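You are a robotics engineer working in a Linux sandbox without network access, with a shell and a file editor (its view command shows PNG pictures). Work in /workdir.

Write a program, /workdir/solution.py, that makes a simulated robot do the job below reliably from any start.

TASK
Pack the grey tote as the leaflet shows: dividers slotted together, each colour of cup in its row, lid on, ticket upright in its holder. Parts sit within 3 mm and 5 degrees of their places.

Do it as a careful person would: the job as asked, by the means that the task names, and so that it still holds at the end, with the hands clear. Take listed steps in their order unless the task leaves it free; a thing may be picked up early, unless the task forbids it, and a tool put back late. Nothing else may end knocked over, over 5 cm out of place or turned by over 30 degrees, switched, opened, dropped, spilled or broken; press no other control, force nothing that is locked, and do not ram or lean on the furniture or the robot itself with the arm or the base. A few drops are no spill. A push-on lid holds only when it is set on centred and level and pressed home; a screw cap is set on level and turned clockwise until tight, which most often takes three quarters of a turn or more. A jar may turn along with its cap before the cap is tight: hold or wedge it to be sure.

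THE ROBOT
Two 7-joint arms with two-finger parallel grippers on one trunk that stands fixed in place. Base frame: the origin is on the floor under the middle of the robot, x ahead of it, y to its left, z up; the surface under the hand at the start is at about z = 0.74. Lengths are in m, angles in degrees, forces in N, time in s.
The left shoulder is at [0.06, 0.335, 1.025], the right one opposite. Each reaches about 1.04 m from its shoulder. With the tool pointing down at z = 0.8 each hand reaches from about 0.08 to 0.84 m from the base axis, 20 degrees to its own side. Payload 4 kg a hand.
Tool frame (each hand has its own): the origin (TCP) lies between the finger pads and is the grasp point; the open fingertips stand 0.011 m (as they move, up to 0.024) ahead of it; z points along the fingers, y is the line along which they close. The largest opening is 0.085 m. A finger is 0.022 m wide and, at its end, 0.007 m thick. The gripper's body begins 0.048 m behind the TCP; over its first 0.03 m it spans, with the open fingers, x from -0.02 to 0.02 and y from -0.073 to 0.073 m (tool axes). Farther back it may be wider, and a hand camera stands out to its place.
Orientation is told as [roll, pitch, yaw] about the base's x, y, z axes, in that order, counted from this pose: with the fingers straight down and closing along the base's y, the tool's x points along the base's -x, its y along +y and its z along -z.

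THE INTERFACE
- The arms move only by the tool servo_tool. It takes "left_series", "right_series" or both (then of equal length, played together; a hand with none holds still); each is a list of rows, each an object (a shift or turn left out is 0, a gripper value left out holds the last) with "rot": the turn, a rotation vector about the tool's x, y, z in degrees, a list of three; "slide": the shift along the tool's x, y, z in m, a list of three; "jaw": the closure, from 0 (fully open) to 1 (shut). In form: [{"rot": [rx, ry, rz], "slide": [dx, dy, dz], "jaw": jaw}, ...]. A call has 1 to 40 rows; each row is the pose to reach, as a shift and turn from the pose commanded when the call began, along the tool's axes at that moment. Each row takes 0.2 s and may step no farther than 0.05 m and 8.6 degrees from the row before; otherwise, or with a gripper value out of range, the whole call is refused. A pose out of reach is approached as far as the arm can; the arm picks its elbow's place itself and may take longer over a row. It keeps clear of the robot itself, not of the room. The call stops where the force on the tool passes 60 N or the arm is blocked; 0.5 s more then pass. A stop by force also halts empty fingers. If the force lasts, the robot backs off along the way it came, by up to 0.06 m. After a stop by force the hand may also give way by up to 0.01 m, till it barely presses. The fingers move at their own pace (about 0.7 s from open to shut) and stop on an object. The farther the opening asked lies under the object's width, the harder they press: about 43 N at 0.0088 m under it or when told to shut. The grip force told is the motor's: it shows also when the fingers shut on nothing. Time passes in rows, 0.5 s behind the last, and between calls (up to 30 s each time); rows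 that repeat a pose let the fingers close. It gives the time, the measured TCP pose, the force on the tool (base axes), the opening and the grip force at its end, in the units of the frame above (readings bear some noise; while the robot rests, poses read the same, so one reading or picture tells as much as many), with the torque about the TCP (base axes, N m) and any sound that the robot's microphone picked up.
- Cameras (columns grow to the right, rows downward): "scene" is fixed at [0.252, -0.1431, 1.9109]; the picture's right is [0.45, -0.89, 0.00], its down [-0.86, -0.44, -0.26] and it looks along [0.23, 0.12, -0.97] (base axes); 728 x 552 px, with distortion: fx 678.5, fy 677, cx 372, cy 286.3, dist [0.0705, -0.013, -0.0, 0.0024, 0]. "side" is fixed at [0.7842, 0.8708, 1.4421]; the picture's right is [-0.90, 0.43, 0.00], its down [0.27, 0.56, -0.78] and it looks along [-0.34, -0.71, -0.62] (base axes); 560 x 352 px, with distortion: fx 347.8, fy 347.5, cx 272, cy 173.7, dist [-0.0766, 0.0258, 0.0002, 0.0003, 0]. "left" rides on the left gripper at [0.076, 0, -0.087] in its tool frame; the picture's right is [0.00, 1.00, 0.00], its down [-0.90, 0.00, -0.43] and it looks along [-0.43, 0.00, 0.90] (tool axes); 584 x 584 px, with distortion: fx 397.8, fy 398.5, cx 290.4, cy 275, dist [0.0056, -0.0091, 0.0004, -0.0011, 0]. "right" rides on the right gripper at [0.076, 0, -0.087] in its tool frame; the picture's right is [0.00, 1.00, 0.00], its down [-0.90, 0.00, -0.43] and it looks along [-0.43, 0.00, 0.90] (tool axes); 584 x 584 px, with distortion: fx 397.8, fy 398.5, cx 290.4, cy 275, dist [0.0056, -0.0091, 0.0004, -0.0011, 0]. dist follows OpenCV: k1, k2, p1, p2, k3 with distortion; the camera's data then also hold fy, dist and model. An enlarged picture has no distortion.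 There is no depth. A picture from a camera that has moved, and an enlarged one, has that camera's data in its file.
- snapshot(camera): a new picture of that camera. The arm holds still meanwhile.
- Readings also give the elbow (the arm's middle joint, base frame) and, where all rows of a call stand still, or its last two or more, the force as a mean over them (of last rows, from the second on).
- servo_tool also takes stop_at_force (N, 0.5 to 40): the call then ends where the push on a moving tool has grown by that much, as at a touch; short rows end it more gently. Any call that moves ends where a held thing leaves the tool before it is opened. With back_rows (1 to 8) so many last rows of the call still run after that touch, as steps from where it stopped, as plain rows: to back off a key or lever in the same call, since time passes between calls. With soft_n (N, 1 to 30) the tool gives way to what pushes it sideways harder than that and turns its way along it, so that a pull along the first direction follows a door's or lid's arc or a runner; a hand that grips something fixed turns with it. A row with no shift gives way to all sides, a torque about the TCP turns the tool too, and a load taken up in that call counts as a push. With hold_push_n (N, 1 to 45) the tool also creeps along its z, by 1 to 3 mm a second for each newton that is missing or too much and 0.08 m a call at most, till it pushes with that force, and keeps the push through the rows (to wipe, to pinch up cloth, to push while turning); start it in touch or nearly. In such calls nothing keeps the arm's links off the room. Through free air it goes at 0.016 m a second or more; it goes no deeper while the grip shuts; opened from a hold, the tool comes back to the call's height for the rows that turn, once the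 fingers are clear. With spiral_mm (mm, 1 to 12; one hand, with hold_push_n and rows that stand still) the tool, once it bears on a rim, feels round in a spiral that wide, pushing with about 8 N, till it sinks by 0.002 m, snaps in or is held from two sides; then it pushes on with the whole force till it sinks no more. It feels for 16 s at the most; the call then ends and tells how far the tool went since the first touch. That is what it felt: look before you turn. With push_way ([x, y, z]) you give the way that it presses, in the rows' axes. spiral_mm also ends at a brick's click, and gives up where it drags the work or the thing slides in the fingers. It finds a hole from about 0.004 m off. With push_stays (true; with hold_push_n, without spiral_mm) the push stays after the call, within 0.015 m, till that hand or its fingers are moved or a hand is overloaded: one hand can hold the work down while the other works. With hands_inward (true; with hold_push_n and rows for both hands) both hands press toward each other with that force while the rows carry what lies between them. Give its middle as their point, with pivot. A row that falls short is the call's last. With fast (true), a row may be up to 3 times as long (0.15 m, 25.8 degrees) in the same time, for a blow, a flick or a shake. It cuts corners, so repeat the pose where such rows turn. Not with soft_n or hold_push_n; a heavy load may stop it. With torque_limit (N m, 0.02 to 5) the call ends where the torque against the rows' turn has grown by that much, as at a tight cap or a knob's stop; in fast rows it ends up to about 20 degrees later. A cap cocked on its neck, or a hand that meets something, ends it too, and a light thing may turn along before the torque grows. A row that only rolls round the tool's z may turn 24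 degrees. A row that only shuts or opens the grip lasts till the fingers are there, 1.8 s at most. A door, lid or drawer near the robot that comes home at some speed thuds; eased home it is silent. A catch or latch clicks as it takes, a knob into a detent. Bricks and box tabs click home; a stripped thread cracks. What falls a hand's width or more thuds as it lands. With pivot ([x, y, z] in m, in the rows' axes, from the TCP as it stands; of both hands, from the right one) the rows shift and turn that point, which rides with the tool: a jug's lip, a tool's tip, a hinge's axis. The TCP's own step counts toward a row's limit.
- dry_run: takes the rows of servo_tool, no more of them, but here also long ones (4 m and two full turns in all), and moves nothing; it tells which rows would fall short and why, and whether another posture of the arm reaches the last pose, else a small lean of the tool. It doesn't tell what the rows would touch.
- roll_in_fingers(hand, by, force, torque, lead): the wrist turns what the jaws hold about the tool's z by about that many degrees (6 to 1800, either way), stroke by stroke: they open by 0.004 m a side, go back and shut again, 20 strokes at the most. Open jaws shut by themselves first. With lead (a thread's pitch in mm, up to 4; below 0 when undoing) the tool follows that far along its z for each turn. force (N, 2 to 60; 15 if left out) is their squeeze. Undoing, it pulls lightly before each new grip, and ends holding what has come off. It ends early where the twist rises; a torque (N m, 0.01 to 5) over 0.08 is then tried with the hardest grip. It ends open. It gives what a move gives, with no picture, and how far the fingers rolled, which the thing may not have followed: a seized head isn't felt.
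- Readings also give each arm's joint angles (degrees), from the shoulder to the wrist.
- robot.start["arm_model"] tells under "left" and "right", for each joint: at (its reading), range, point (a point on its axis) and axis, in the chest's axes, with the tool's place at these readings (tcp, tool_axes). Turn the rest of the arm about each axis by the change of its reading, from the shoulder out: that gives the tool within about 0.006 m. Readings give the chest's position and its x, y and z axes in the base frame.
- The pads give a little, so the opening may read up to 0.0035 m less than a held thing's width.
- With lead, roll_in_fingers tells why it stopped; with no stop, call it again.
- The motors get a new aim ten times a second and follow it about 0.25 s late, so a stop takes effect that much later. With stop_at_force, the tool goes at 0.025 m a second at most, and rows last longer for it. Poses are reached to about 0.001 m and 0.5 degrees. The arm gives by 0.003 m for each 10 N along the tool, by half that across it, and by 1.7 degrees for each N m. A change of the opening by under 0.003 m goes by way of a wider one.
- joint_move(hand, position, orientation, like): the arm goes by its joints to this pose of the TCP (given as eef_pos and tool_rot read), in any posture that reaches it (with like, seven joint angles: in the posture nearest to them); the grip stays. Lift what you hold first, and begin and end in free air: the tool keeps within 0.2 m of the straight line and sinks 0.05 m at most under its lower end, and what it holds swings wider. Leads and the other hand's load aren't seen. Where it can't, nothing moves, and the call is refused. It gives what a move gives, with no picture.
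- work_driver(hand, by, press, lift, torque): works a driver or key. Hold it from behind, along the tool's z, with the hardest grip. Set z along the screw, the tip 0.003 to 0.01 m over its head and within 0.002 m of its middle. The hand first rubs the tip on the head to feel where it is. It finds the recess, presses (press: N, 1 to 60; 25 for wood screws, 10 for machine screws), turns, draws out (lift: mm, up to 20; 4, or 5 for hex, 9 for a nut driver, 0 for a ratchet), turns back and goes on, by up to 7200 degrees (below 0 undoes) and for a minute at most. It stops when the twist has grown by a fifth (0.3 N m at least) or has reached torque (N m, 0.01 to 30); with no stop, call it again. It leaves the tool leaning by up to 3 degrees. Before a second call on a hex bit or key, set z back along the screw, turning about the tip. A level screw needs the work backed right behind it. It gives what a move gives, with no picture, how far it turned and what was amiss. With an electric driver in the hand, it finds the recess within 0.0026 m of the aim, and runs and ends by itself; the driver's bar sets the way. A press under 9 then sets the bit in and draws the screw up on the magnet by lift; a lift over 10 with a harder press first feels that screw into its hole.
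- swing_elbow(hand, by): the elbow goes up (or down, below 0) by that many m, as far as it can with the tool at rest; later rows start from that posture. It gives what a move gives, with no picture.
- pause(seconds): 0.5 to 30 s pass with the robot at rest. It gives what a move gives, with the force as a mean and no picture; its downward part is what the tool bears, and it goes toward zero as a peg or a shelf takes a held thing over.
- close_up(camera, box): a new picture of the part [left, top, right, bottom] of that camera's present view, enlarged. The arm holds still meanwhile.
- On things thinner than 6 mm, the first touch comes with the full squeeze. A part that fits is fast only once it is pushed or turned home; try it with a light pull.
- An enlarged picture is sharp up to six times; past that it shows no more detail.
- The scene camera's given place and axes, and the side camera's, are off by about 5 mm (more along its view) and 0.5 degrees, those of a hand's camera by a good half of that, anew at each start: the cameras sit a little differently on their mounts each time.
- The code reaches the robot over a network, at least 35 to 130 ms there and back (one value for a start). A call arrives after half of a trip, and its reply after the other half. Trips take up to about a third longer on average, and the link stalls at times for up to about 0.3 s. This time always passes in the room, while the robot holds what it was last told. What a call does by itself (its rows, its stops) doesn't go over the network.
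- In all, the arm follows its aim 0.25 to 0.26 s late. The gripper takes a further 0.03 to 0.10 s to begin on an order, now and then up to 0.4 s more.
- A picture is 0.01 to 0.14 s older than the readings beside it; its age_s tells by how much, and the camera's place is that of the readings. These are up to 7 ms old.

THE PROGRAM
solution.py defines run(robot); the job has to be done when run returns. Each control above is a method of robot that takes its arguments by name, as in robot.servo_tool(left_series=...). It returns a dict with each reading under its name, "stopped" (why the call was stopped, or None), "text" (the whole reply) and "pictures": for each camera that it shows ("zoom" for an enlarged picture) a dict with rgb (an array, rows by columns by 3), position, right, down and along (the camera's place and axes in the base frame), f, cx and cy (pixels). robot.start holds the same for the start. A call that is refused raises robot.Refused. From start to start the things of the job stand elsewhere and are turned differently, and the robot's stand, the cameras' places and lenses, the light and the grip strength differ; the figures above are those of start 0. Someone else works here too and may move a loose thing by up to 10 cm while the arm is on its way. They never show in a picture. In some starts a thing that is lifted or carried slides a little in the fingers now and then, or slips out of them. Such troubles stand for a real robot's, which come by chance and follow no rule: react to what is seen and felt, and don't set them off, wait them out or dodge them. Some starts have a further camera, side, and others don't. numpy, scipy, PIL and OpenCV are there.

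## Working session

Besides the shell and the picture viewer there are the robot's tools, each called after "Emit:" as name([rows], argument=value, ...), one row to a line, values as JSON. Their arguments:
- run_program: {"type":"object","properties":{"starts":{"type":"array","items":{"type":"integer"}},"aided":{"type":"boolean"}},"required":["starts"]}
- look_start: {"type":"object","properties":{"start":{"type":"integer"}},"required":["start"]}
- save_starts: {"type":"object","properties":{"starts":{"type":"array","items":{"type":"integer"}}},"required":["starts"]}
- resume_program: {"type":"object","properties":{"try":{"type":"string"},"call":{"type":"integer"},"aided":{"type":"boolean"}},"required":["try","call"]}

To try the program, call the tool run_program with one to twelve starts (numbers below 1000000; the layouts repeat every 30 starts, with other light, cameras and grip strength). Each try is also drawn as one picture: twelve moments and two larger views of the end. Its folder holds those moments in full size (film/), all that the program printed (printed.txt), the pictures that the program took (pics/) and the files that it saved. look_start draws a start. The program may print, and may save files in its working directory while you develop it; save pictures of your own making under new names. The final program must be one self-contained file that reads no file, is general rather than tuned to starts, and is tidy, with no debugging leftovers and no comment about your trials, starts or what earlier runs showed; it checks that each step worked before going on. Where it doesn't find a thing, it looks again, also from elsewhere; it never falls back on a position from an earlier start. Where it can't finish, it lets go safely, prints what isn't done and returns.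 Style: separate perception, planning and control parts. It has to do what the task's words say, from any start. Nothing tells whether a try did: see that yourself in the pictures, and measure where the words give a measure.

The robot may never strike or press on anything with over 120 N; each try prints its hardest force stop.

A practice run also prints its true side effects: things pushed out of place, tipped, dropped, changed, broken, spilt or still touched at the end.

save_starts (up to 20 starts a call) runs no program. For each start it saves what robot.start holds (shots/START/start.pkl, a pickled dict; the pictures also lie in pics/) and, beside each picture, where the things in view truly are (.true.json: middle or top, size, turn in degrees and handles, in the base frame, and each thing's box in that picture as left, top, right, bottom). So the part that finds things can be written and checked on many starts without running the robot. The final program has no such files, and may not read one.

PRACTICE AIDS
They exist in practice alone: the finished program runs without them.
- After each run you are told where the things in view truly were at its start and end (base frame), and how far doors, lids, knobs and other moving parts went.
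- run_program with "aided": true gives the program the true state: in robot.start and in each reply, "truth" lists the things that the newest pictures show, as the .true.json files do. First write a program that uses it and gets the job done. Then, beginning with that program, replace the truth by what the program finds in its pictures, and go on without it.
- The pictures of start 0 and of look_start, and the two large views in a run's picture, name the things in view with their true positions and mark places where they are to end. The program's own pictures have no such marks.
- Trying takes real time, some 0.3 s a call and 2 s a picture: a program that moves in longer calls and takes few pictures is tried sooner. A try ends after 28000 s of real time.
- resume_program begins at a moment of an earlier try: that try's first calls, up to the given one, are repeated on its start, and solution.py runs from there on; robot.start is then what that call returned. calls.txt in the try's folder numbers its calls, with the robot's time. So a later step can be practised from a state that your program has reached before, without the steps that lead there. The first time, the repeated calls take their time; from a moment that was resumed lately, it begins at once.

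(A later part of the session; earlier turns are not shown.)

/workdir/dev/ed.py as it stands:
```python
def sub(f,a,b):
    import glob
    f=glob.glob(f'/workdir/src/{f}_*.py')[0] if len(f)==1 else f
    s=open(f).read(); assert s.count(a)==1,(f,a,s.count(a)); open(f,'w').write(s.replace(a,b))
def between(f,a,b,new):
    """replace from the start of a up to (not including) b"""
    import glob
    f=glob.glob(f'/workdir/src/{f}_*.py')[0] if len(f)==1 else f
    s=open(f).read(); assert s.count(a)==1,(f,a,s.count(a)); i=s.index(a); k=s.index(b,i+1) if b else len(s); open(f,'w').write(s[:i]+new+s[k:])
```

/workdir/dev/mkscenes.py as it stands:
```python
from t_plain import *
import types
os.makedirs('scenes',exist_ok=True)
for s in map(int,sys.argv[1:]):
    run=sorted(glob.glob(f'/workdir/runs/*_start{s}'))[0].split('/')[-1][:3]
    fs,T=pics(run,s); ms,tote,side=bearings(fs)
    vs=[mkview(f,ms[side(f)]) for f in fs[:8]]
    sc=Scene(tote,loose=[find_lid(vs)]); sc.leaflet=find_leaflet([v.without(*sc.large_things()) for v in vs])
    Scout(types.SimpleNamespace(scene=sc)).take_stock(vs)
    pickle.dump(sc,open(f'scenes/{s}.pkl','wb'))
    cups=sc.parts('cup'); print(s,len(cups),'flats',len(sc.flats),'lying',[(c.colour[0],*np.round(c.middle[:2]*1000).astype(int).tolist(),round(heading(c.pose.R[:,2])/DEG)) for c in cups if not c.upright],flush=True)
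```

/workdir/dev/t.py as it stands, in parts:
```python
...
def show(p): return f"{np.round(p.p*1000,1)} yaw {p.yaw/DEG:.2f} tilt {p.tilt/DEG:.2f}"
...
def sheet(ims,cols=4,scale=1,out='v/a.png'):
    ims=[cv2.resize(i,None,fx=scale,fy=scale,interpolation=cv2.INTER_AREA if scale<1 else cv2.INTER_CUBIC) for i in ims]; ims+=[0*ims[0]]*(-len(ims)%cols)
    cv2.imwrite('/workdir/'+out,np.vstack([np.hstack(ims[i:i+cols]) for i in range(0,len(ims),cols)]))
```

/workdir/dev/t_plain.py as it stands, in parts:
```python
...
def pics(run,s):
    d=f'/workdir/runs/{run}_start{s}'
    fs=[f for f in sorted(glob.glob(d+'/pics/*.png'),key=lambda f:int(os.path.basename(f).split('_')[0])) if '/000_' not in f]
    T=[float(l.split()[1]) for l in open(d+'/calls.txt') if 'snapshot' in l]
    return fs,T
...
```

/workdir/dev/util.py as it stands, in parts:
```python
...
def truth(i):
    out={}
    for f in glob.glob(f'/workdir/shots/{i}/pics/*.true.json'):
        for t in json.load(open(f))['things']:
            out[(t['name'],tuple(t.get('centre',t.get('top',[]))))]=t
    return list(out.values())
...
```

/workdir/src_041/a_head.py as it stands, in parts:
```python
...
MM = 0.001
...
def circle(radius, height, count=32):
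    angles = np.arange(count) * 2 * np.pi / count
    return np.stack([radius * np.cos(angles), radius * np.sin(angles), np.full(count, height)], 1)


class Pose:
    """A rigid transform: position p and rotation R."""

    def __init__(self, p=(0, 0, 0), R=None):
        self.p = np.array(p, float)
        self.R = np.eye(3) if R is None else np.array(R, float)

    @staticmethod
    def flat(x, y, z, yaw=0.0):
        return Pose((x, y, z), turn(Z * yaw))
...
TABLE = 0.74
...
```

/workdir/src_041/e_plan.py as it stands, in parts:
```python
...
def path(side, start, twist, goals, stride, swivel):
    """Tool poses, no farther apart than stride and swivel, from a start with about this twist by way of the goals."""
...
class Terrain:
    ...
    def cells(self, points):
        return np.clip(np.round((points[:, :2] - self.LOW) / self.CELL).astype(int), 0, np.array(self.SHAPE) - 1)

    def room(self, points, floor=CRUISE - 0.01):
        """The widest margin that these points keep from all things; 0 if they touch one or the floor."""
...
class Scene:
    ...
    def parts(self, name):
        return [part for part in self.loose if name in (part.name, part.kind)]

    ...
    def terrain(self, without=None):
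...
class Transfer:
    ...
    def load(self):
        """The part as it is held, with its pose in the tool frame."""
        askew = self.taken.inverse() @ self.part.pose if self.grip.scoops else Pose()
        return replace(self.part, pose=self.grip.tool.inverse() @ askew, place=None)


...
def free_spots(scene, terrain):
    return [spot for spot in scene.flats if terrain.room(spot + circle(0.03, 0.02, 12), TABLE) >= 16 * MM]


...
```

Emit:
run_program(starts=[336,337,338,339,340,341,342,343,344,345,346,347])

```text
start 336: the program ran to its end; ended at 1077 s after 631 calls; force stops 0; side effects: none; picture: runs/041_start336/film.png
truly, at the start (base frame, m): grey tote middle [0.687, -0.044, 0.769], turned 79.0 degrees; long divider middle [0.568, 0.267, 0.766], turned -91.0 degrees; long divider middle [0.595, 0.266, 0.766], turned -91.0 degrees; short divider middle [0.489, 0.306, 0.766], turned -91.0 degrees; short divider middle [0.516, 0.305, 0.766], turned -91.0 degrees; short divider middle [0.542, 0.267, 0.766], turned -91.0 degrees; white tasting cup middle [0.688, -0.294, 0.771], turned 31.0 degrees; white tasting cup middle [0.847, -0.589, 0.763], turned 78.0 degrees; white tasting cup middle [0.946, -0.404, 0.763], turned 86.0 degrees; white tasting cup middle [0.554, -0.39, 0.771], turned 160.0 degrees; green tasting cup middle [0.523, -0.113, 0.763], turned -54.0 degrees; green tasting cup middle [0.698, -0.589, 0.763], turned -62.0 degrees; green tasting cup middle [0.566, -0.475, 0.771], turned -142.0 degrees; green tasting cup middle [0.87, -0.44, 0.763], turned -99.0 degrees; blue tasting cup middle [0.507, -0.221, 0.763], turned 65.0 degrees; blue tasting cup middle [0.47, -0.494, 0.763], turned -85.0 degrees
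truly, at the end (base frame, m): grey tote middle [0.686, -0.047, 0.769], turned 79.0 degrees; long divider middle [0.655, -0.041, 0.762], turned -101.0 degrees; long divider middle [0.711, -0.052, 0.762], turned -101.0 degrees; short divider middle [0.683, -0.046, 0.762], turned -11.0 degrees; short divider middle [0.672, -0.104, 0.762], turned -11.0 degrees; short divider middle [0.694, 0.01, 0.762], turned -11.0 degrees; white tasting cup middle [0.734, -0.087, 0.767], turned 85.0 degrees; white tasting cup middle [0.757, 0.03, 0.767], turned 124.0 degrees; white tasting cup middle [0.745, -0.029, 0.767], turned 139.0 degrees; white tasting cup middle [0.723, -0.144, 0.767], turned 176.0 degrees; green tasting cup middle [0.689, -0.019, 0.767], turned -5.0 degrees; green tasting cup middle [0.665, -0.131, 0.767], turned -109.0 degrees; green tasting cup middle [0.699, 0.039, 0.767], turned 93.0 degrees; blue tasting cup middle [0.609, -0.122, 0.767], turned 122.0 degrees; blue tasting cup middle [0.62, -0.064, 0.767], turned -31.0 degrees; blue tasting cup middle [0.643, 0.051, 0.767], turned 5.0 degrees
a white cup: the white cup is no longer where it was
The tote is packed.

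start 337: the program ran to its end; ended at 1180 s after 678 calls; force stops 0; side effects: none; picture: runs/041_start337/film.png
truly, at the start (base frame, m): grey tote middle [0.52, 0.07, 0.769], turned -90.0 degrees; long divider middle [0.423, 0.412, 0.766], turned -87.0 degrees; long divider middle [0.45, 0.413, 0.766], turned -87.0 degrees; short divider middle [0.342, 0.446, 0.766], turned -87.0 degrees; short divider middle [0.368, 0.447, 0.766], turned -87.0 degrees; short divider middle [0.397, 0.411, 0.766], turned -87.0 degrees; white tasting cup middle [0.368, -0.027, 0.763], turned 5.0 degrees; white tasting cup middle [0.497, -0.337, 0.771], turned 44.0 degrees; white tasting cup middle [0.595, -0.17, 0.771], turned 38.0 degrees; white tasting cup middle [0.679, -0.398, 0.763], turned 11.0 degrees; green tasting cup middle [0.477, -0.1, 0.763], turned -161.0 degrees; green tasting cup middle [0.653, -0.01, 0.763], turned 179.0 degrees; green tasting cup middle [0.587, -0.289, 0.771], turned 60.0 degrees; green tasting cup middle [0.771, -0.187, 0.763], turned -119.0 degrees; blue tasting cup middle [0.307, -0.229, 0.761], turned 84.0 degrees; blue tasting cup middle [0.501, -0.43, 0.763], turned 112.0 degrees
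truly, at the end (base frame, m): grey tote middle [0.518, 0.071, 0.769], turned -90.0 degrees; long divider middle [0.55, 0.071, 0.762], turned 90.0 degrees; long divider middle [0.492, 0.071, 0.762], turned 90.0 degrees; short divider middle [0.521, 0.071, 0.762], turned -180.0 degrees; short divider middle [0.521, 0.13, 0.762], turned -180.0 degrees; short divider middle [0.521, 0.013, 0.762], turned -180.0 degrees; white tasting cup middle [0.463, 0.1, 0.767], turned -42.0 degrees; white tasting cup middle [0.463, 0.043, 0.767], turned 88.0 degrees; white tasting cup middle [0.462, 0.159, 0.767], turned -137.0 degrees; white tasting cup middle [0.464, -0.016, 0.767], turned -168.0 degrees; green tasting cup middle [0.521, 0.1, 0.767], turned -161.0 degrees; green tasting cup middle [0.522, 0.043, 0.767], turned -91.0 degrees; green tasting cup middle [0.52, 0.159, 0.767], turned -145.0 degrees; green tasting cup middle [0.521, -0.015, 0.767], turned 89.0 degrees; blue tasting cup middle [0.58, 0.1, 0.767], turned -90.0 degrees; blue tasting cup middle [0.579, 0.043, 0.767], turned -7.0 degrees
a short divider: the short divider slipped in the fingers
a blue cup: the fingers missed the blue cup
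a blue cup: the blue cup is no longer where it was
a blue cup: the blue cup is not in the fingers
a blue cup: the blue cup is no longer where it was
The tote is packed.

start 338: the program ran to its end; ended at 950 s after 481 calls; force stops 0; side effects: none; picture: runs/041_start338/film.png
truly, at the start (base frame, m): grey tote middle [0.531, 0.003, 0.769], turned -146.0 degrees; long divider middle [0.424, 0.315, 0.766], turned -87.0 degrees; long divider middle [0.451, 0.317, 0.766], turned -87.0 degrees; short divider middle [0.343, 0.348, 0.766], turned -87.0 degrees; short divider middle [0.369, 0.35, 0.766], turned -87.0 degrees; short divider middle [0.398, 0.314, 0.766], turned -87.0 degrees; white tasting cup middle [0.554, -0.185, 0.771], turned 146.0 degrees; white tasting cup middle [0.75, -0.288, 0.763], turned 88.0 degrees; white tasting cup middle [0.34, -0.003, 0.763], turned 96.0 degrees; white tasting cup middle [0.502, -0.358, 0.771], turned -86.0 degrees; green tasting cup middle [0.35, -0.218, 0.771], turned 24.0 degrees; green tasting cup middle [0.568, -0.317, 0.771], turned 16.0 degrees; green tasting cup middle [0.746, -0.379, 0.763], turned 110.0 degrees; green tasting cup middle [0.466, -0.228, 0.771], turned -99.0 degrees; blue tasting cup middle [0.359, -0.397, 0.771], turned -57.0 degrees; blue tasting cup middle [0.306, -0.298, 0.761], turned 74.0 degrees
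truly, at the end (base frame, m): grey tote middle [0.532, -0.001, 0.769], turned -146.0 degrees; long divider middle [0.55, -0.028, 0.762], turned 34.0 degrees; long divider middle [0.517, 0.021, 0.762], turned 34.0 degrees; short divider middle [0.534, -0.003, 0.762], turned 124.0 degrees; short divider middle [0.582, 0.029, 0.762], turned -56.0 degrees; short divider middle [0.486, -0.036, 0.762], turned -56.0 degrees; white tasting cup middle [0.554, -0.185, 0.771], turned 146.0 degrees; white tasting cup middle [0.75, -0.288, 0.763], turned 88.0 degrees; white tasting cup middle [0.34, -0.003, 0.763], turned 96.0 degrees; white tasting cup middle [0.502, -0.358, 0.771], turned -86.0 degrees; green tasting cup middle [0.35, -0.218, 0.771], turned 24.0 degrees; green tasting cup middle [0.568, -0.317, 0.771], turned 16.0 degrees; green tasting cup middle [0.746, -0.379, 0.763], turned 110.0 degrees; green tasting cup middle [0.466, -0.228, 0.771], turned -99.0 degrees; blue tasting cup middle [0.542, -0.069, 0.767], turned 69.0 degrees; blue tasting cup middle [0.631, 0.221, 0.781], turned -165.0 degrees
a blue cup: the blue cup is no longer where it was
a blue cup: no blue cup is in sight
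a blue cup: no blue cup is in sight
a blue cup: no blue cup is in sight
a blue cup: no blue cup is in sight
a blue cup: no blue cup is in sight
a blue cup: no blue cup is in sight
a blue cup: no blue cup is in sight
Not done: a blue cup, a green cup, a green cup, a green cup, a green cup, a white cup, a white cup, a white cup, a white cup, the check of the cups, the lid, the ticket

start 339: the program ran to its end; ended at 1246 s after 763 calls; force stops 0; side effects: none; picture: runs/041_start339/film.png
truly, at the start (base frame, m): grey tote middle [0.631, 0.148, 0.769], turned 170.0 degrees; long divider middle [0.531, 0.463, 0.766], turned -93.0 degrees; long divider middle [0.558, 0.462, 0.766], turned -93.0 degrees; short divider middle [0.454, 0.505, 0.766], turned -93.0 degrees; short divider middle [0.48, 0.504, 0.766], turned -93.0 degrees; short divider middle [0.505, 0.465, 0.766], turned -93.0 degrees; white tasting cup middle [0.719, -0.112, 0.771], turned 74.0 degrees; white tasting cup middle [0.69, -0.379, 0.763], turned -25.0 degrees; white tasting cup middle [0.451, 0.146, 0.763], turned 90.0 degrees; white tasting cup middle [0.9, -0.236, 0.763], turned 76.0 degrees; green tasting cup middle [0.584, -0.006, 0.761], turned -1.0 degrees; green tasting cup middle [0.628, -0.112, 0.771], turned -2.0 degrees; green tasting cup middle [0.708, -0.278, 0.771], turned 105.0 degrees; green tasting cup middle [0.824, -0.177, 0.763], turned 12.0 degrees; blue tasting cup middle [0.472, -0.315, 0.771], turned 152.0 degrees; blue tasting cup middle [0.436, 0.03, 0.763], turned 66.0 degrees
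truly, at the end (base frame, m): grey tote middle [0.631, 0.145, 0.769], turned 170.0 degrees; long divider middle [0.625, 0.113, 0.762], turned 170.0 degrees; long divider middle [0.636, 0.17, 0.762], turned 170.0 degrees; short divider middle [0.631, 0.142, 0.762], turned 80.0 degrees; short divider middle [0.687, 0.131, 0.762], turned 80.0 degrees; short divider middle [0.573, 0.152, 0.762], turned 80.0 degrees; white tasting cup middle [0.669, 0.194, 0.767], turned 156.0 degrees; white tasting cup middle [0.613, 0.204, 0.767], turned 71.0 degrees; white tasting cup middle [0.726, 0.184, 0.767], turned 106.0 degrees; white tasting cup middle [0.554, 0.214, 0.767], turned -117.0 degrees; green tasting cup middle [0.545, 0.156, 0.767], turned 107.0 degrees; green tasting cup middle [0.716, 0.127, 0.767], turned 30.0 degrees; green tasting cup middle [0.659, 0.135, 0.767], turned -165.0 degrees; green tasting cup middle [0.603, 0.145, 0.767], turned -15.0 degrees; blue tasting cup middle [0.593, 0.089, 0.767], turned -20.0 degrees; blue tasting cup middle [0.707, 0.069, 0.767], turned 123.0 degrees
a green cup: the green cup is no longer where it was
The tote is packed.

start 340: the program ran to its end; ended at 1034 s after 614 calls; force stops 0; side effects: none; picture: runs/041_start340/film.png
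truly, at the start (base frame, m): grey tote middle [0.494, -0.051, 0.769], turned 78.0 degrees; long divider middle [0.469, 0.265, 0.766], turned -86.0 degrees; long divider middle [0.496, 0.267, 0.766], turned -86.0 degrees; short divider middle [0.387, 0.297, 0.766], turned -86.0 degrees; short divider middle [0.414, 0.299, 0.766], turned -86.0 degrees; short divider middle [0.443, 0.263, 0.766], turned -86.0 degrees; white tasting cup middle [0.433, -0.307, 0.771], turned -13.0 degrees; white tasting cup middle [0.779, -0.405, 0.761], turned -89.0 degrees; white tasting cup middle [0.7, -0.326, 0.771], turned 103.0 degrees; white tasting cup middle [0.589, -0.409, 0.771], turned 110.0 degrees; green tasting cup middle [0.686, -0.244, 0.771], turned -131.0 degrees; green tasting cup middle [0.526, -0.291, 0.771], turned 162.0 degrees; green tasting cup middle [0.768, -0.529, 0.763], turned 111.0 degrees; green tasting cup middle [0.653, -0.053, 0.763], turned 173.0 degrees; blue tasting cup middle [0.44, -0.469, 0.771], turned -90.0 degrees; blue tasting cup middle [0.369, -0.329, 0.763], turned 91.0 degrees
truly, at the end (base frame, m): grey tote middle [0.495, -0.05, 0.769], turned 79.0 degrees; long divider middle [0.463, -0.044, 0.762], turned -101.0 degrees; long divider middle [0.52, -0.055, 0.762], turned -101.0 degrees; short divider middle [0.491, -0.049, 0.762], turned -11.0 degrees; short divider middle [0.48, -0.107, 0.762], turned -11.0 degrees; short divider middle [0.502, 0.007, 0.762], turned -11.0 degrees; white tasting cup middle [0.555, -0.032, 0.767], turned 178.0 degrees; white tasting cup middle [0.566, 0.024, 0.767], turned -50.0 degrees; white tasting cup middle [0.532, -0.146, 0.767], turned 117.0 degrees; white tasting cup middle [0.543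, -0.088, 0.767], turned 144.0 degrees; green tasting cup middle [0.474, -0.135, 0.767], turned -7.0 degrees; green tasting cup middle [0.485, -0.078, 0.767], turned 173.0 degrees; green tasting cup middle [0.508, 0.038, 0.767], turned 160.0 degrees; green tasting cup middle [0.496, -0.022, 0.767], turned -176.0 degrees; blue tasting cup middle [0.428, -0.066, 0.767], turned -57.0 degrees; blue tasting cup middle [0.451, 0.049, 0.767], turned 4.0 degrees
a long divider: the long divider slipped in the fingers
a short divider: the short divider slipped in the fingers
the lid: the fingers met something on their way to the lid
the lid: the lid is no longer where it was
The tote is packed.

start 341: the program ran to its end; ended at 1197 s after 727 calls; force stops 0; side effects: none; picture: runs/041_start341/film.png
truly, at the start (base frame, m): grey tote middle [0.706, -0.049, 0.769], turned -178.0 degrees; long divider middle [0.577, 0.325, 0.766], turned -94.0 degrees; long divider middle [0.604, 0.323, 0.766], turned -94.0 degrees; short divider middle [0.501, 0.368, 0.766], turned -94.0 degrees; short divider middle [0.527, 0.366, 0.766], turned -94.0 degrees; short divider middle [0.551, 0.327, 0.766], turned -94.0 degrees; white tasting cup middle [0.532, -0.144, 0.763], turned -119.0 degrees; white tasting cup middle [0.731, -0.585, 0.763], turned 158.0 degrees; white tasting cup middle [0.711, -0.498, 0.771], turned 179.0 degrees; white tasting cup middle [0.973, -0.426, 0.763], turned -126.0 degrees; green tasting cup middle [0.506, -0.329, 0.771], turned 107.0 degrees; green tasting cup middle [0.64, -0.466, 0.771], turned 55.0 degrees; green tasting cup middle [0.744, -0.229, 0.763], turned -176.0 degrees; green tasting cup middle [0.651, -0.336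, 0.771], turned -12.0 degrees; blue tasting cup middle [0.553, -0.584, 0.763], turned -71.0 degrees; blue tasting cup middle [0.878, -0.413, 0.761], turned 95.0 degrees
truly, at the end (base frame, m): grey tote middle [0.693, -0.054, 0.769], turned -178.0 degrees; long divider middle [0.694, -0.086, 0.762], turned -178.0 degrees; long divider middle [0.692, -0.028, 0.762], turned -178.0 degrees; short divider middle [0.693, -0.057, 0.762], turned -88.0 degrees; short divider middle [0.751, -0.055, 0.762], turned -88.0 degrees; short divider middle [0.635, -0.059, 0.762], turned 92.0 degrees; white tasting cup middle [0.778, 0.004, 0.767], turned -86.0 degrees; white tasting cup middle [0.721, 0.003, 0.767], turned -73.0 degrees; white tasting cup middle [0.603, -0.002, 0.767], turned -100.0 degrees; green tasting cup middle [0.663, -0.059, 0.767], turned 178.0 degrees; green tasting cup middle [0.722, -0.057, 0.767], turned 123.0 degrees; green tasting cup middle [0.782, -0.055, 0.767], turned -94.0 degrees; green tasting cup middle [0.605, -0.06, 0.767], turned 87.0 degrees; blue tasting cup middle [0.725, -0.115, 0.767], turned -41.0 degrees; blue tasting cup middle [0.607, -0.119, 0.767], turned -127.0 degrees; blue tasting cup middle [0.666, -0.117, 0.767], turned 4.0 degrees
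a blue cup: the fingers missed the blue cup
a blue cup: the blue cup is no longer where it was
The tote is packed.

start 342: the program ran to its end; ended at 1206 s after 713 calls; force stops 0; side effects: none; picture: runs/041_start342/film.png
truly, at the start (base frame, m): grey tote middle [0.577, 0.201, 0.769], turned 1.0 degrees; long divider middle [0.479, 0.514, 0.766], turned -94.0 degrees; long divider middle [0.506, 0.512, 0.766], turned -94.0 degrees; short divider middle [0.403, 0.558, 0.766], turned -94.0 degrees; short divider middle [0.429, 0.556, 0.766], turned -94.0 degrees; short divider middle [0.453, 0.516, 0.766], turned -94.0 degrees; white tasting cup middle [0.89, -0.253, 0.763], turned -39.0 degrees; white tasting cup middle [0.441, -0.391, 0.763], turned -26.0 degrees; white tasting cup middle [0.561, 0.012, 0.763], turned -49.0 degrees; white tasting cup middle [0.631, -0.025, 0.761], turned -178.0 degrees; green tasting cup middle [0.723, -0.352, 0.763], turned -62.0 degrees; green tasting cup middle [0.821, -0.162, 0.763], turned 130.0 degrees; green tasting cup middle [0.62, -0.199, 0.771], turned 74.0 degrees; green tasting cup middle [0.698, -0.026, 0.763], turned -93.0 degrees; blue tasting cup middle [0.499, -0.146, 0.771], turned 44.0 degrees; blue tasting cup middle [0.561, -0.297, 0.771], turned -135.0 degrees
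truly, at the end (base frame, m): grey tote middle [0.573, 0.206, 0.769], turned 2.0 degrees; long divider middle [0.572, 0.239, 0.762], turned -178.0 degrees; long divider middle [0.574, 0.181, 0.762], turned -178.0 degrees; short divider middle [0.573, 0.21, 0.762], turned 92.0 degrees; short divider middle [0.515, 0.208, 0.762], turned 92.0 degrees; short divider middle [0.631, 0.212, 0.762], turned 92.0 degrees; white tasting cup middle [0.604, 0.152, 0.767], turned 75.0 degrees; white tasting cup middle [0.546, 0.151, 0.767], turned 111.0 degrees; white tasting cup middle [0.486, 0.149, 0.767], turned -24.0 degrees; white tasting cup middle [0.661, 0.153, 0.767], turned -96.0 degrees; green tasting cup middle [0.66, 0.214, 0.767], turned -151.0 degrees; green tasting cup middle [0.543, 0.208, 0.767], turned 166.0 degrees; green tasting cup middle [0.601, 0.211, 0.767], turned -180.0 degrees; blue tasting cup middle [0.484, 0.266, 0.767], turned 76.0 degrees; blue tasting cup middle [0.658, 0.271, 0.767], turned 178.0 degrees; tote lid middle [0.572, 0.21, 0.807], turned 2.0 degrees
The tote is packed.

start 343: the program ran to its end; ended at 1116 s after 642 calls; force stops 0; side effects: none; picture: runs/041_start343/film.png
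truly, at the start (base frame, m): grey tote middle [0.701, -0.011, 0.769], turned -72.0 degrees; long divider middle [0.575, 0.3, 0.766], turned -89.0 degrees; long divider middle [0.602, 0.301, 0.766], turned -89.0 degrees; short divider middle [0.495, 0.337, 0.766], turned -89.0 degrees; short divider middle [0.522, 0.337, 0.766], turned -89.0 degrees; short divider middle [0.549, 0.3, 0.766], turned -89.0 degrees; white tasting cup middle [0.465, -0.351, 0.761], turned 93.0 degrees; white tasting cup middle [0.886, -0.38, 0.761], turned 91.0 degrees; white tasting cup middle [0.618, -0.203, 0.763], turned -176.0 degrees; white tasting cup middle [0.826, -0.495, 0.763], turned -14.0 degrees; green tasting cup middle [0.799, -0.205, 0.763], turned -135.0 degrees; green tasting cup middle [0.676, -0.503, 0.763], turned 156.0 degrees; green tasting cup middle [0.516, -0.139, 0.763], turned 47.0 degrees; green tasting cup middle [0.798, -0.304, 0.771], turned -101.0 degrees; blue tasting cup middle [0.65, -0.36, 0.771], turned -12.0 degrees; blue tasting cup middle [0.639, -0.426, 0.771], turned -178.0 degrees
truly, at the end (base frame, m): grey tote middle [0.712, -0.014, 0.769], turned -71.0 degrees; long divider middle [0.743, -0.004, 0.762], turned -71.0 degrees; long divider middle [0.688, -0.022, 0.762], turned -71.0 degrees; short divider middle [0.715, -0.013, 0.762], turned 18.0 degrees; short divider middle [0.697, 0.042, 0.762], turned 19.0 degrees; short divider middle [0.734, -0.067, 0.762], turned -161.0 degrees; white tasting cup middle [0.669, -0.058, 0.767], turned -125.0 degrees; white tasting cup middle [0.688, -0.115, 0.767], turned -19.0 degrees; white tasting cup middle [0.632, 0.051, 0.767], turned -23.0 degrees; white tasting cup middle [0.651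, -0.004, 0.767], turned 115.0 degrees; green tasting cup middle [0.687, 0.071, 0.767], turned -58.0 degrees; green tasting cup middle [0.706, 0.015, 0.767], turned -97.0 degrees; green tasting cup middle [0.724, -0.041, 0.767], turned 110.0 degrees; green tasting cup middle [0.744, -0.097, 0.767], turned -87.0 degrees; blue tasting cup middle [0.762, 0.033, 0.767], turned 76.0 degrees; blue tasting cup middle [0.78, -0.021, 0.767], turned -102.0 degrees
a white cup: the fingers missed the white cup
a white cup: the white cup is no longer where it was
The tote is packed.

start 344: the program ran to its end; ended at 1164 s after 707 calls; force stops 0; side effects: none; picture: runs/041_start344/film.png
truly, at the start (base frame, m): grey tote middle [0.657, -0.055, 0.769], turned -71.0 degrees; long divider middle [0.569, 0.258, 0.766], turned -90.0 degrees; long divider middle [0.595, 0.258, 0.766], turned -90.0 degrees; short divider middle [0.489, 0.296, 0.766], turned -90.0 degrees; short divider middle [0.516, 0.296, 0.766], turned -90.0 degrees; short divider middle [0.542, 0.258, 0.766], turned -90.0 degrees; white tasting cup middle [0.59, -0.327, 0.771], turned 89.0 degrees; white tasting cup middle [0.584, -0.239, 0.763], turned 105.0 degrees; white tasting cup middle [0.678, -0.596, 0.763], turned -173.0 degrees; white tasting cup middle [0.875, -0.481, 0.761], turned -80.0 degrees; green tasting cup middle [0.49, -0.096, 0.763], turned 83.0 degrees; green tasting cup middle [0.757, -0.251, 0.763], turned -14.0 degrees; green tasting cup middle [0.68, -0.3, 0.771], turned 156.0 degrees; green tasting cup middle [0.495, -0.252, 0.763], turned 60.0 degrees; blue tasting cup middle [0.615, -0.482, 0.771], turned -20.0 degrees; blue tasting cup middle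 [0.604, -0.57, 0.763], turned 81.0 degrees
truly, at the end (base frame, m): grey tote middle [0.659, -0.055, 0.769], turned -71.0 degrees; long divider middle [0.689, -0.045, 0.762], turned -71.0 degrees; long divider middle [0.635, -0.064, 0.762], turned -71.0 degrees; short divider middle [0.663, -0.055, 0.762], turned 19.0 degrees; short divider middle [0.644, 0.001, 0.762], turned 19.0 degrees; short divider middle [0.681, -0.109, 0.762], turned -161.0 degrees; white tasting cup middle [0.58, 0.01, 0.767], turned -95.0 degrees; white tasting cup middle [0.596, -0.044, 0.767], turned 168.0 degrees; white tasting cup middle [0.618, -0.101, 0.767], turned 93.0 degrees; white tasting cup middle [0.635, -0.156, 0.767], turned -85.0 degrees; green tasting cup middle [0.672, -0.082, 0.767], turned -124.0 degrees; green tasting cup middle [0.634, 0.03, 0.767], turned 97.0 degrees; green tasting cup middle [0.654, -0.027, 0.767], turned -28.0 degrees; green tasting cup middle [0.69, -0.137, 0.767], turned -128.0 degrees; blue tasting cup middle [0.745, -0.119, 0.767], turned 32.0 degrees; blue tasting cup middle [0.708, -0.008, 0.767], turned 167.0 degrees
a short divider: the short divider slipped in the fingers
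a blue cup: the blue cup is no longer where it was
a white cup: the white cup slipped in the fingers
a white cup: the white cup is no longer where it was
The tote is packed.

start 345: the program ran to its end; ended at 908 s after 516 calls; force stops 0; side effects: none; picture: runs/041_start345/film.png
truly, at the start (base frame, m): grey tote middle [0.535, -0.017, 0.769], turned 93.0 degrees; long divider middle [0.476, 0.322, 0.766], turned -90.0 degrees; long divider middle [0.502, 0.322, 0.766], turned -90.0 degrees; short divider middle [0.396, 0.36, 0.766], turned -90.0 degrees; short divider middle [0.423, 0.36, 0.766], turned -90.0 degrees; short divider middle [0.449, 0.322, 0.766], turned -90.0 degrees; white tasting cup middle [0.455, -0.195, 0.763], turned 130.0 degrees; white tasting cup middle [0.592, -0.446, 0.771], turned 12.0 degrees; white tasting cup middle [0.381, -0.102, 0.763], turned 16.0 degrees; white tasting cup middle [0.687, -0.528, 0.761], turned -177.0 degrees; green tasting cup middle [0.494, -0.515, 0.763], turned 40.0 degrees; green tasting cup middle [0.781, -0.361, 0.763], turned -144.0 degrees; green tasting cup middle [0.454, -0.312, 0.771], turned -100.0 degrees; green tasting cup middle [0.673, -0.235, 0.771], turned 84.0 degrees; blue tasting cup middle [0.506, -0.379, 0.771], turned 0.0 degrees; blue tasting cup middle [0.664, -0.352, 0.771], turned 12.0 degrees
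truly, at the end (base frame, m): grey tote middle [0.536, -0.018, 0.769], turned 93.0 degrees; long divider middle [0.504, -0.02, 0.762], turned -86.0 degrees; long divider middle [0.562, -0.017, 0.762], turned -86.0 degrees; short divider middle [0.534, -0.019, 0.762], turned -176.0 degrees; short divider middle [0.537, -0.077, 0.762], turned -177.0 degrees; short divider middle [0.529, 0.039, 0.762], turned 3.0 degrees; white tasting cup middle [0.592, -0.045, 0.767], turned 67.0 degrees; white tasting cup middle [0.597, -0.103, 0.767], turned 40.0 degrees; white tasting cup middle [0.589, 0.014, 0.767], turned 42.0 degrees; white tasting cup middle [0.586, 0.072, 0.767], turned -41.0 degrees; green tasting cup middle [0.538, -0.105, 0.767], turned -136.0 degrees; green tasting cup middle [0.529, 0.068, 0.767], turned -119.0 degrees; green tasting cup middle [0.532, 0.01, 0.767], turned -53.0 degrees; green tasting cup middle [0.534, -0.048, 0.767], turned 154.0 degrees; blue tasting cup middle [0.479, -0.109, 0.767], turned -64.0 degrees; blue tasting cup middle [0.476, -0.051, 0.767], turned 59.0 degrees
The tote is packed.

start 346: the program ran to its end; ended at 1323 s after 751 calls; force stops 0; side effects: none; picture: runs/041_start346/film.png
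truly, at the start (base frame, m): grey tote middle [0.561, 0.095, 0.769], turned -153.0 degrees; long divider middle [0.483, 0.411, 0.766], turned -90.0 degrees; long divider middle [0.51, 0.412, 0.766], turned -90.0 degrees; short divider middle [0.404, 0.449, 0.766], turned -90.0 degrees; short divider middle [0.43, 0.449, 0.766], turned -90.0 degrees; short divider middle [0.457, 0.411, 0.766], turned -90.0 degrees; white tasting cup middle [0.61, -0.102, 0.763], turned 12.0 degrees; white tasting cup middle [0.608, -0.209, 0.771], turned -64.0 degrees; white tasting cup middle [0.418, -0.324, 0.771], turned 85.0 degrees; white tasting cup middle [0.647, -0.327, 0.771], turned -29.0 degrees; green tasting cup middle [0.544, -0.352, 0.771], turned -105.0 degrees; green tasting cup middle [0.781, -0.19, 0.763], turned -44.0 degrees; green tasting cup middle [0.795, -0.332, 0.763], turned -72.0 degrees; green tasting cup middle [0.558, -0.431, 0.763], turned -58.0 degrees; blue tasting cup middle [0.432, -0.436, 0.761], turned 19.0 degrees; blue tasting cup middle [0.511, -0.087, 0.763], turned -12.0 degrees
truly, at the end (base frame, m): grey tote middle [0.556, 0.098, 0.769], turned -153.0 degrees; long divider middle [0.571, 0.07, 0.762], turned -153.0 degrees; long divider middle [0.544, 0.121, 0.762], turned -153.0 degrees; short divider middle [0.558, 0.096, 0.762], turned 117.0 degrees; short divider middle [0.609, 0.122, 0.762], turned 117.0 degrees; short divider middle [0.506, 0.069, 0.762], turned 118.0 degrees; white tasting cup middle [0.608, 0.188, 0.767], turned 175.0 degrees; white tasting cup middle [0.505, 0.135, 0.767], turned 49.0 degrees; white tasting cup middle [0.453, 0.107, 0.767], turned 93.0 degrees; white tasting cup middle [0.557, 0.161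, 0.767], turned 107.0 degrees; green tasting cup middle [0.635, 0.136, 0.767], turned 14.0 degrees; green tasting cup middle [0.481, 0.055, 0.767], turned 31.0 degrees; green tasting cup middle [0.533, 0.082, 0.767], turned -42.0 degrees; green tasting cup middle [0.582, 0.108, 0.767], turned 57.0 degrees; blue tasting cup middle [0.507, 0.003, 0.767], turned 81.0 degrees; blue tasting cup middle [0.66, 0.085, 0.767], turned 106.0 degrees
a long divider: the long divider slipped in the fingers
a blue cup: the blue cup is no longer where it was
The tote is packed.

start 347: the program ran to its end; ended at 1143 s after 685 calls; force stops 0; side effects: none; picture: runs/041_start347/film.png
truly, at the start (base frame, m): grey tote middle [0.573, 0.054, 0.769], turned 62.0 degrees; long divider middle [0.492, 0.406, 0.766], turned -89.0 degrees; long divider middle [0.518, 0.407, 0.766], turned -89.0 degrees; short divider middle [0.412, 0.443, 0.766], turned -89.0 degrees; short divider middle [0.438, 0.443, 0.766], turned -89.0 degrees; short divider middle [0.465, 0.406, 0.766], turned -89.0 degrees; white tasting cup middle [0.409, -0.308, 0.771], turned 159.0 degrees; white tasting cup middle [0.587, -0.447, 0.763], turned -24.0 degrees; white tasting cup middle [0.613, -0.238, 0.771], turned 165.0 degrees; white tasting cup middle [0.663, -0.496, 0.763], turned -7.0 degrees; green tasting cup middle [0.356, -0.23, 0.761], turned 88.0 degrees; green tasting cup middle [0.514, -0.323, 0.771], turned -99.0 degrees; green tasting cup middle [0.845, -0.278, 0.763], turned 101.0 degrees; green tasting cup middle [0.598, -0.334, 0.771], turned -24.0 degrees; blue tasting cup middle [0.437, -0.384, 0.771], turned -90.0 degrees; blue tasting cup middle [0.43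, -0.474, 0.763], turned 115.0 degrees
truly, at the end (base frame, m): grey tote middle [0.575, 0.056, 0.769], turned 63.0 degrees; long divider middle [0.546, 0.07, 0.762], turned 63.0 degrees; long divider middle [0.598, 0.044, 0.762], turned 63.0 degrees; short divider middle [0.572, 0.057, 0.762], turned 153.0 degrees; short divider middle [0.545, 0.005, 0.762], turned 153.0 degrees; short divider middle [0.599, 0.109, 0.762], turned 153.0 degrees; white tasting cup middle [0.664, 0.109, 0.767], turned -103.0 degrees; white tasting cup middle [0.638, 0.057, 0.767], turned 17.0 degrees; white tasting cup middle [0.61, 0.005, 0.767], turned 35.0 degrees; green tasting cup middle [0.612, 0.134, 0.767], turned -71.0 degrees; green tasting cup middle [0.559, 0.031, 0.767], turned -60.0 degrees; green tasting cup middle [0.532, -0.02, 0.767], turned 81.0 degrees; blue tasting cup middle [0.506, 0.059, 0.767], turned -93.0 degrees; blue tasting cup middle [0.482, 0.007, 0.767], turned -160.0 degrees; blue tasting cup middle [0.56, 0.16, 0.767], turned 169.0 degrees; blue tasting cup middle [0.533, 0.11, 0.767], turned -145.0 degrees
The tote is packed.
```

```bash
cd /workdir/dev; cat > t_ev2.py <<'EOF'
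from t_plain import *
ims=[]; n=int(sys.argv[2])
for run,s in eval(sys.argv[1]):
    fs,T=pics(run,s); J=[json.load(open(f[:-4]+'.json')) for f in fs]; z=[j['position'][2] for j in J]; c=0
    for k in range(40,len(fs)-6):
        if min(z[k:k+6])>1.12 and z[k-1]<1.12 and c<1:
            c+=1
            for i in range(k-n,k):
                im=cv2.imread(fs[i]); im=np.clip(255*(im/255.)**.7,0,255).astype(np.uint8); cv2.putText(im,f'{s} #{i} {T[i]} {fs[i][-8]}',(5,35),0,1.2,(0,255,255),2); ims.append(im[:460])
                print(s,i,T[i],os.path.basename(fs[i]),np.round(np.array(J[i]['position'])*1000),np.round(J[i]['along'],2))
sheet(ims,n,1400/584/n)
EOF
python3 t_ev2.py "[('041',337),('041',338),('041',341),('041',343)]" 5
```

```text
337 49 484.7 319_right.png [ 530. -501.  939.] [-0.16  0.4  -0.9 ]
337 50 504.6 329_right.png [578. 176. 956.] [ 0.   -0.42 -0.91]
337 51 516.0 338_right.png [578. 178. 941.] [ 0.01 -0.43 -0.9 ]
337 52 521.8 341_right.png [ 480. -238.  940.] [-0.3  0.3 -0.9]
337 53 531.8 350_right.png [ 469. -228.  952.] [-0.21  0.21 -0.95]
338 49 493.0 322_right.png [ 307. -299.  985.] [ 0.03 -0.22 -0.98]
338 50 498.3 325_right.png [ 408. -300.  903.] [-0.74  0.01 -0.67]
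338 51 527.2 342_right.png [ 631. -110.  980.] [-0.   -0.21 -0.98]
338 52 534.0 346_right.png [ 698. -225.  862.] [-0.47  0.8  -0.37]
338 53 572.6 370_left.png [692. 221. 953.] [-0.3   0.   -0.95]
341 54 530.4 358_right.png [ 788. -114.  953.] [-0.29 -0.01 -0.96]
341 55 552.9 376_right.png [ 769. -157.  964.] [-0.22  0.21 -0.95]
341 56 561.9 383_right.png [ 768. -157.  952.] [-0.22  0.21 -0.95]
341 57 564.5 385_right.png [ 856. -217.  960.] [-0.16 -0.01 -0.99]
341 58 575.0 394_right.png [ 857. -217.  960.] [-0.17  0.   -0.99]
343 67 621.4 402_right.png [ 672. -257.  940.] [-0.3  0.3 -0.9]
343 68 638.8 409_right.png [608. 124. 953.] [ 0.14 -0.41 -0.9 ]
343 69 649.9 419_right.png [608. 125. 941.] [ 0.14 -0.41 -0.9 ]
343 70 657.7 423_right.png [ 871. -512.  960.] [-0.15  0.07 -0.99]
343 71 672.9 437_right.png [ 870. -513.  960.] [-0.15  0.07 -0.99]
```

View /workdir/v/a.png

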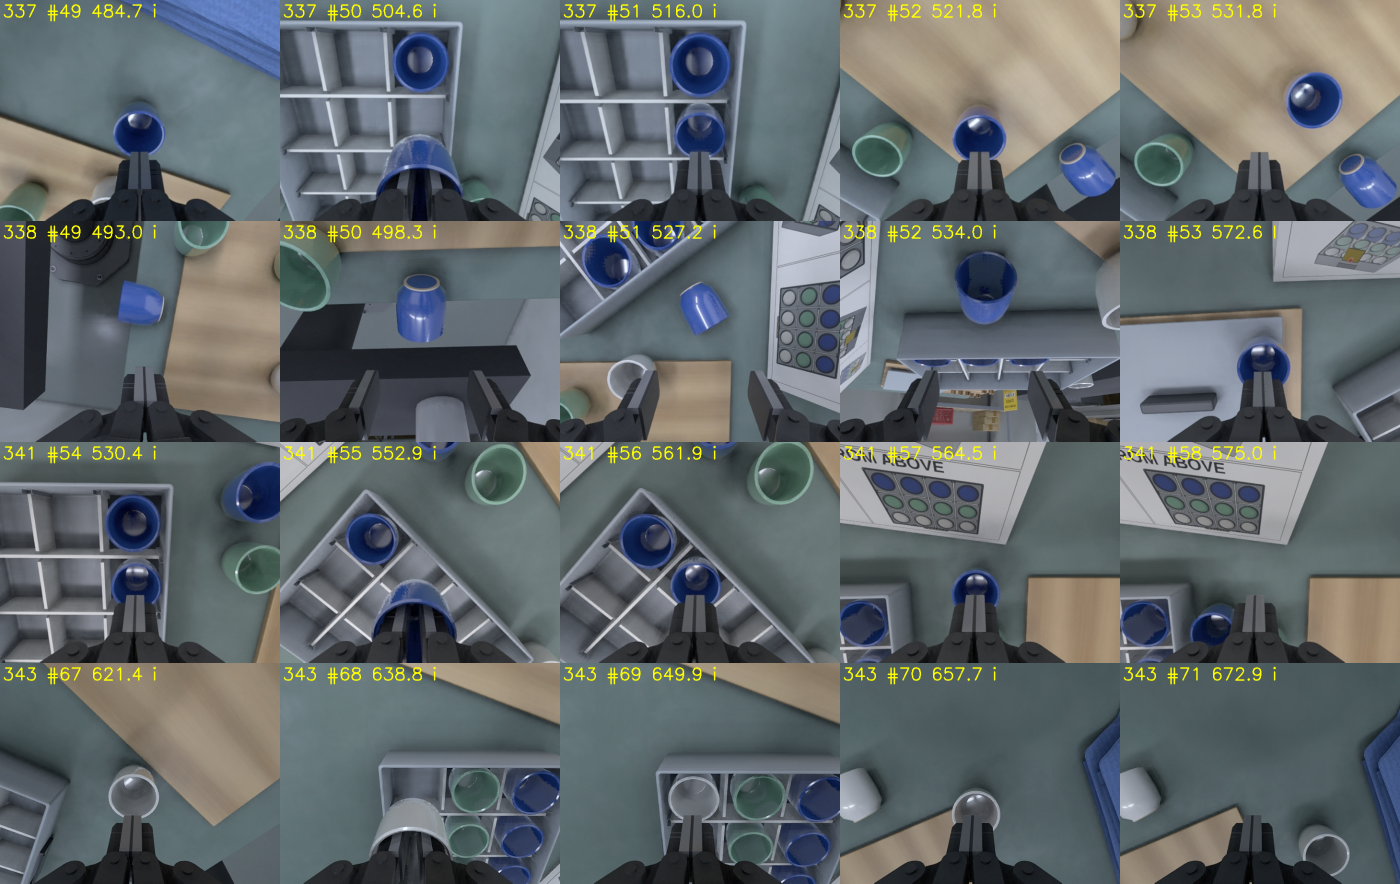

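```bash
cd /workdir/dev; python3 mkscenes.py 338; python3 - <<'EOF'
from t import *
sc=pickle.load(open('scenes/338.pkl','rb')); l=sc.parts('lid'); print([show(p.pose) for p in l], [t['centre'] for t in truth(8) if 'lid' in t['name']])
ter=sc.terrain(); spot=np.array([.63,.22,.748]); print(ter.room(spot+circle(.03,.02,12),TABLE), ter.widened[0][tuple(ter.cells(spot[None]).T)])
EOF
```

```text
338 12 flats 176 lying [('b', 307, -299, 177)]
['[575.7 312.5 747.7] yaw 93.06 tilt 0.18'] []
0.016 [0.76]
```

```bash
cd /workdir/dev; python3 - <<'EOF'
from ed import *
between('e','def free_spots(scene, terrain):','def staging_spots','''def free_spots(scene, terrain):
    """The flat spots with room for a cup, clear even of the lowest things."""
    footprint = np.concatenate([circle(radius, MM, 12) for radius in (0.01, 0.03)])
    return [spot for spot in scene.flats if terrain.room(spot + footprint, TABLE) >= 16 * MM]


''')
EOF
python3 t_ev2.py "[('041',336),('041',339),('041',344),('041',346)]" 5 >/dev/null
```

```text
(no output)
```

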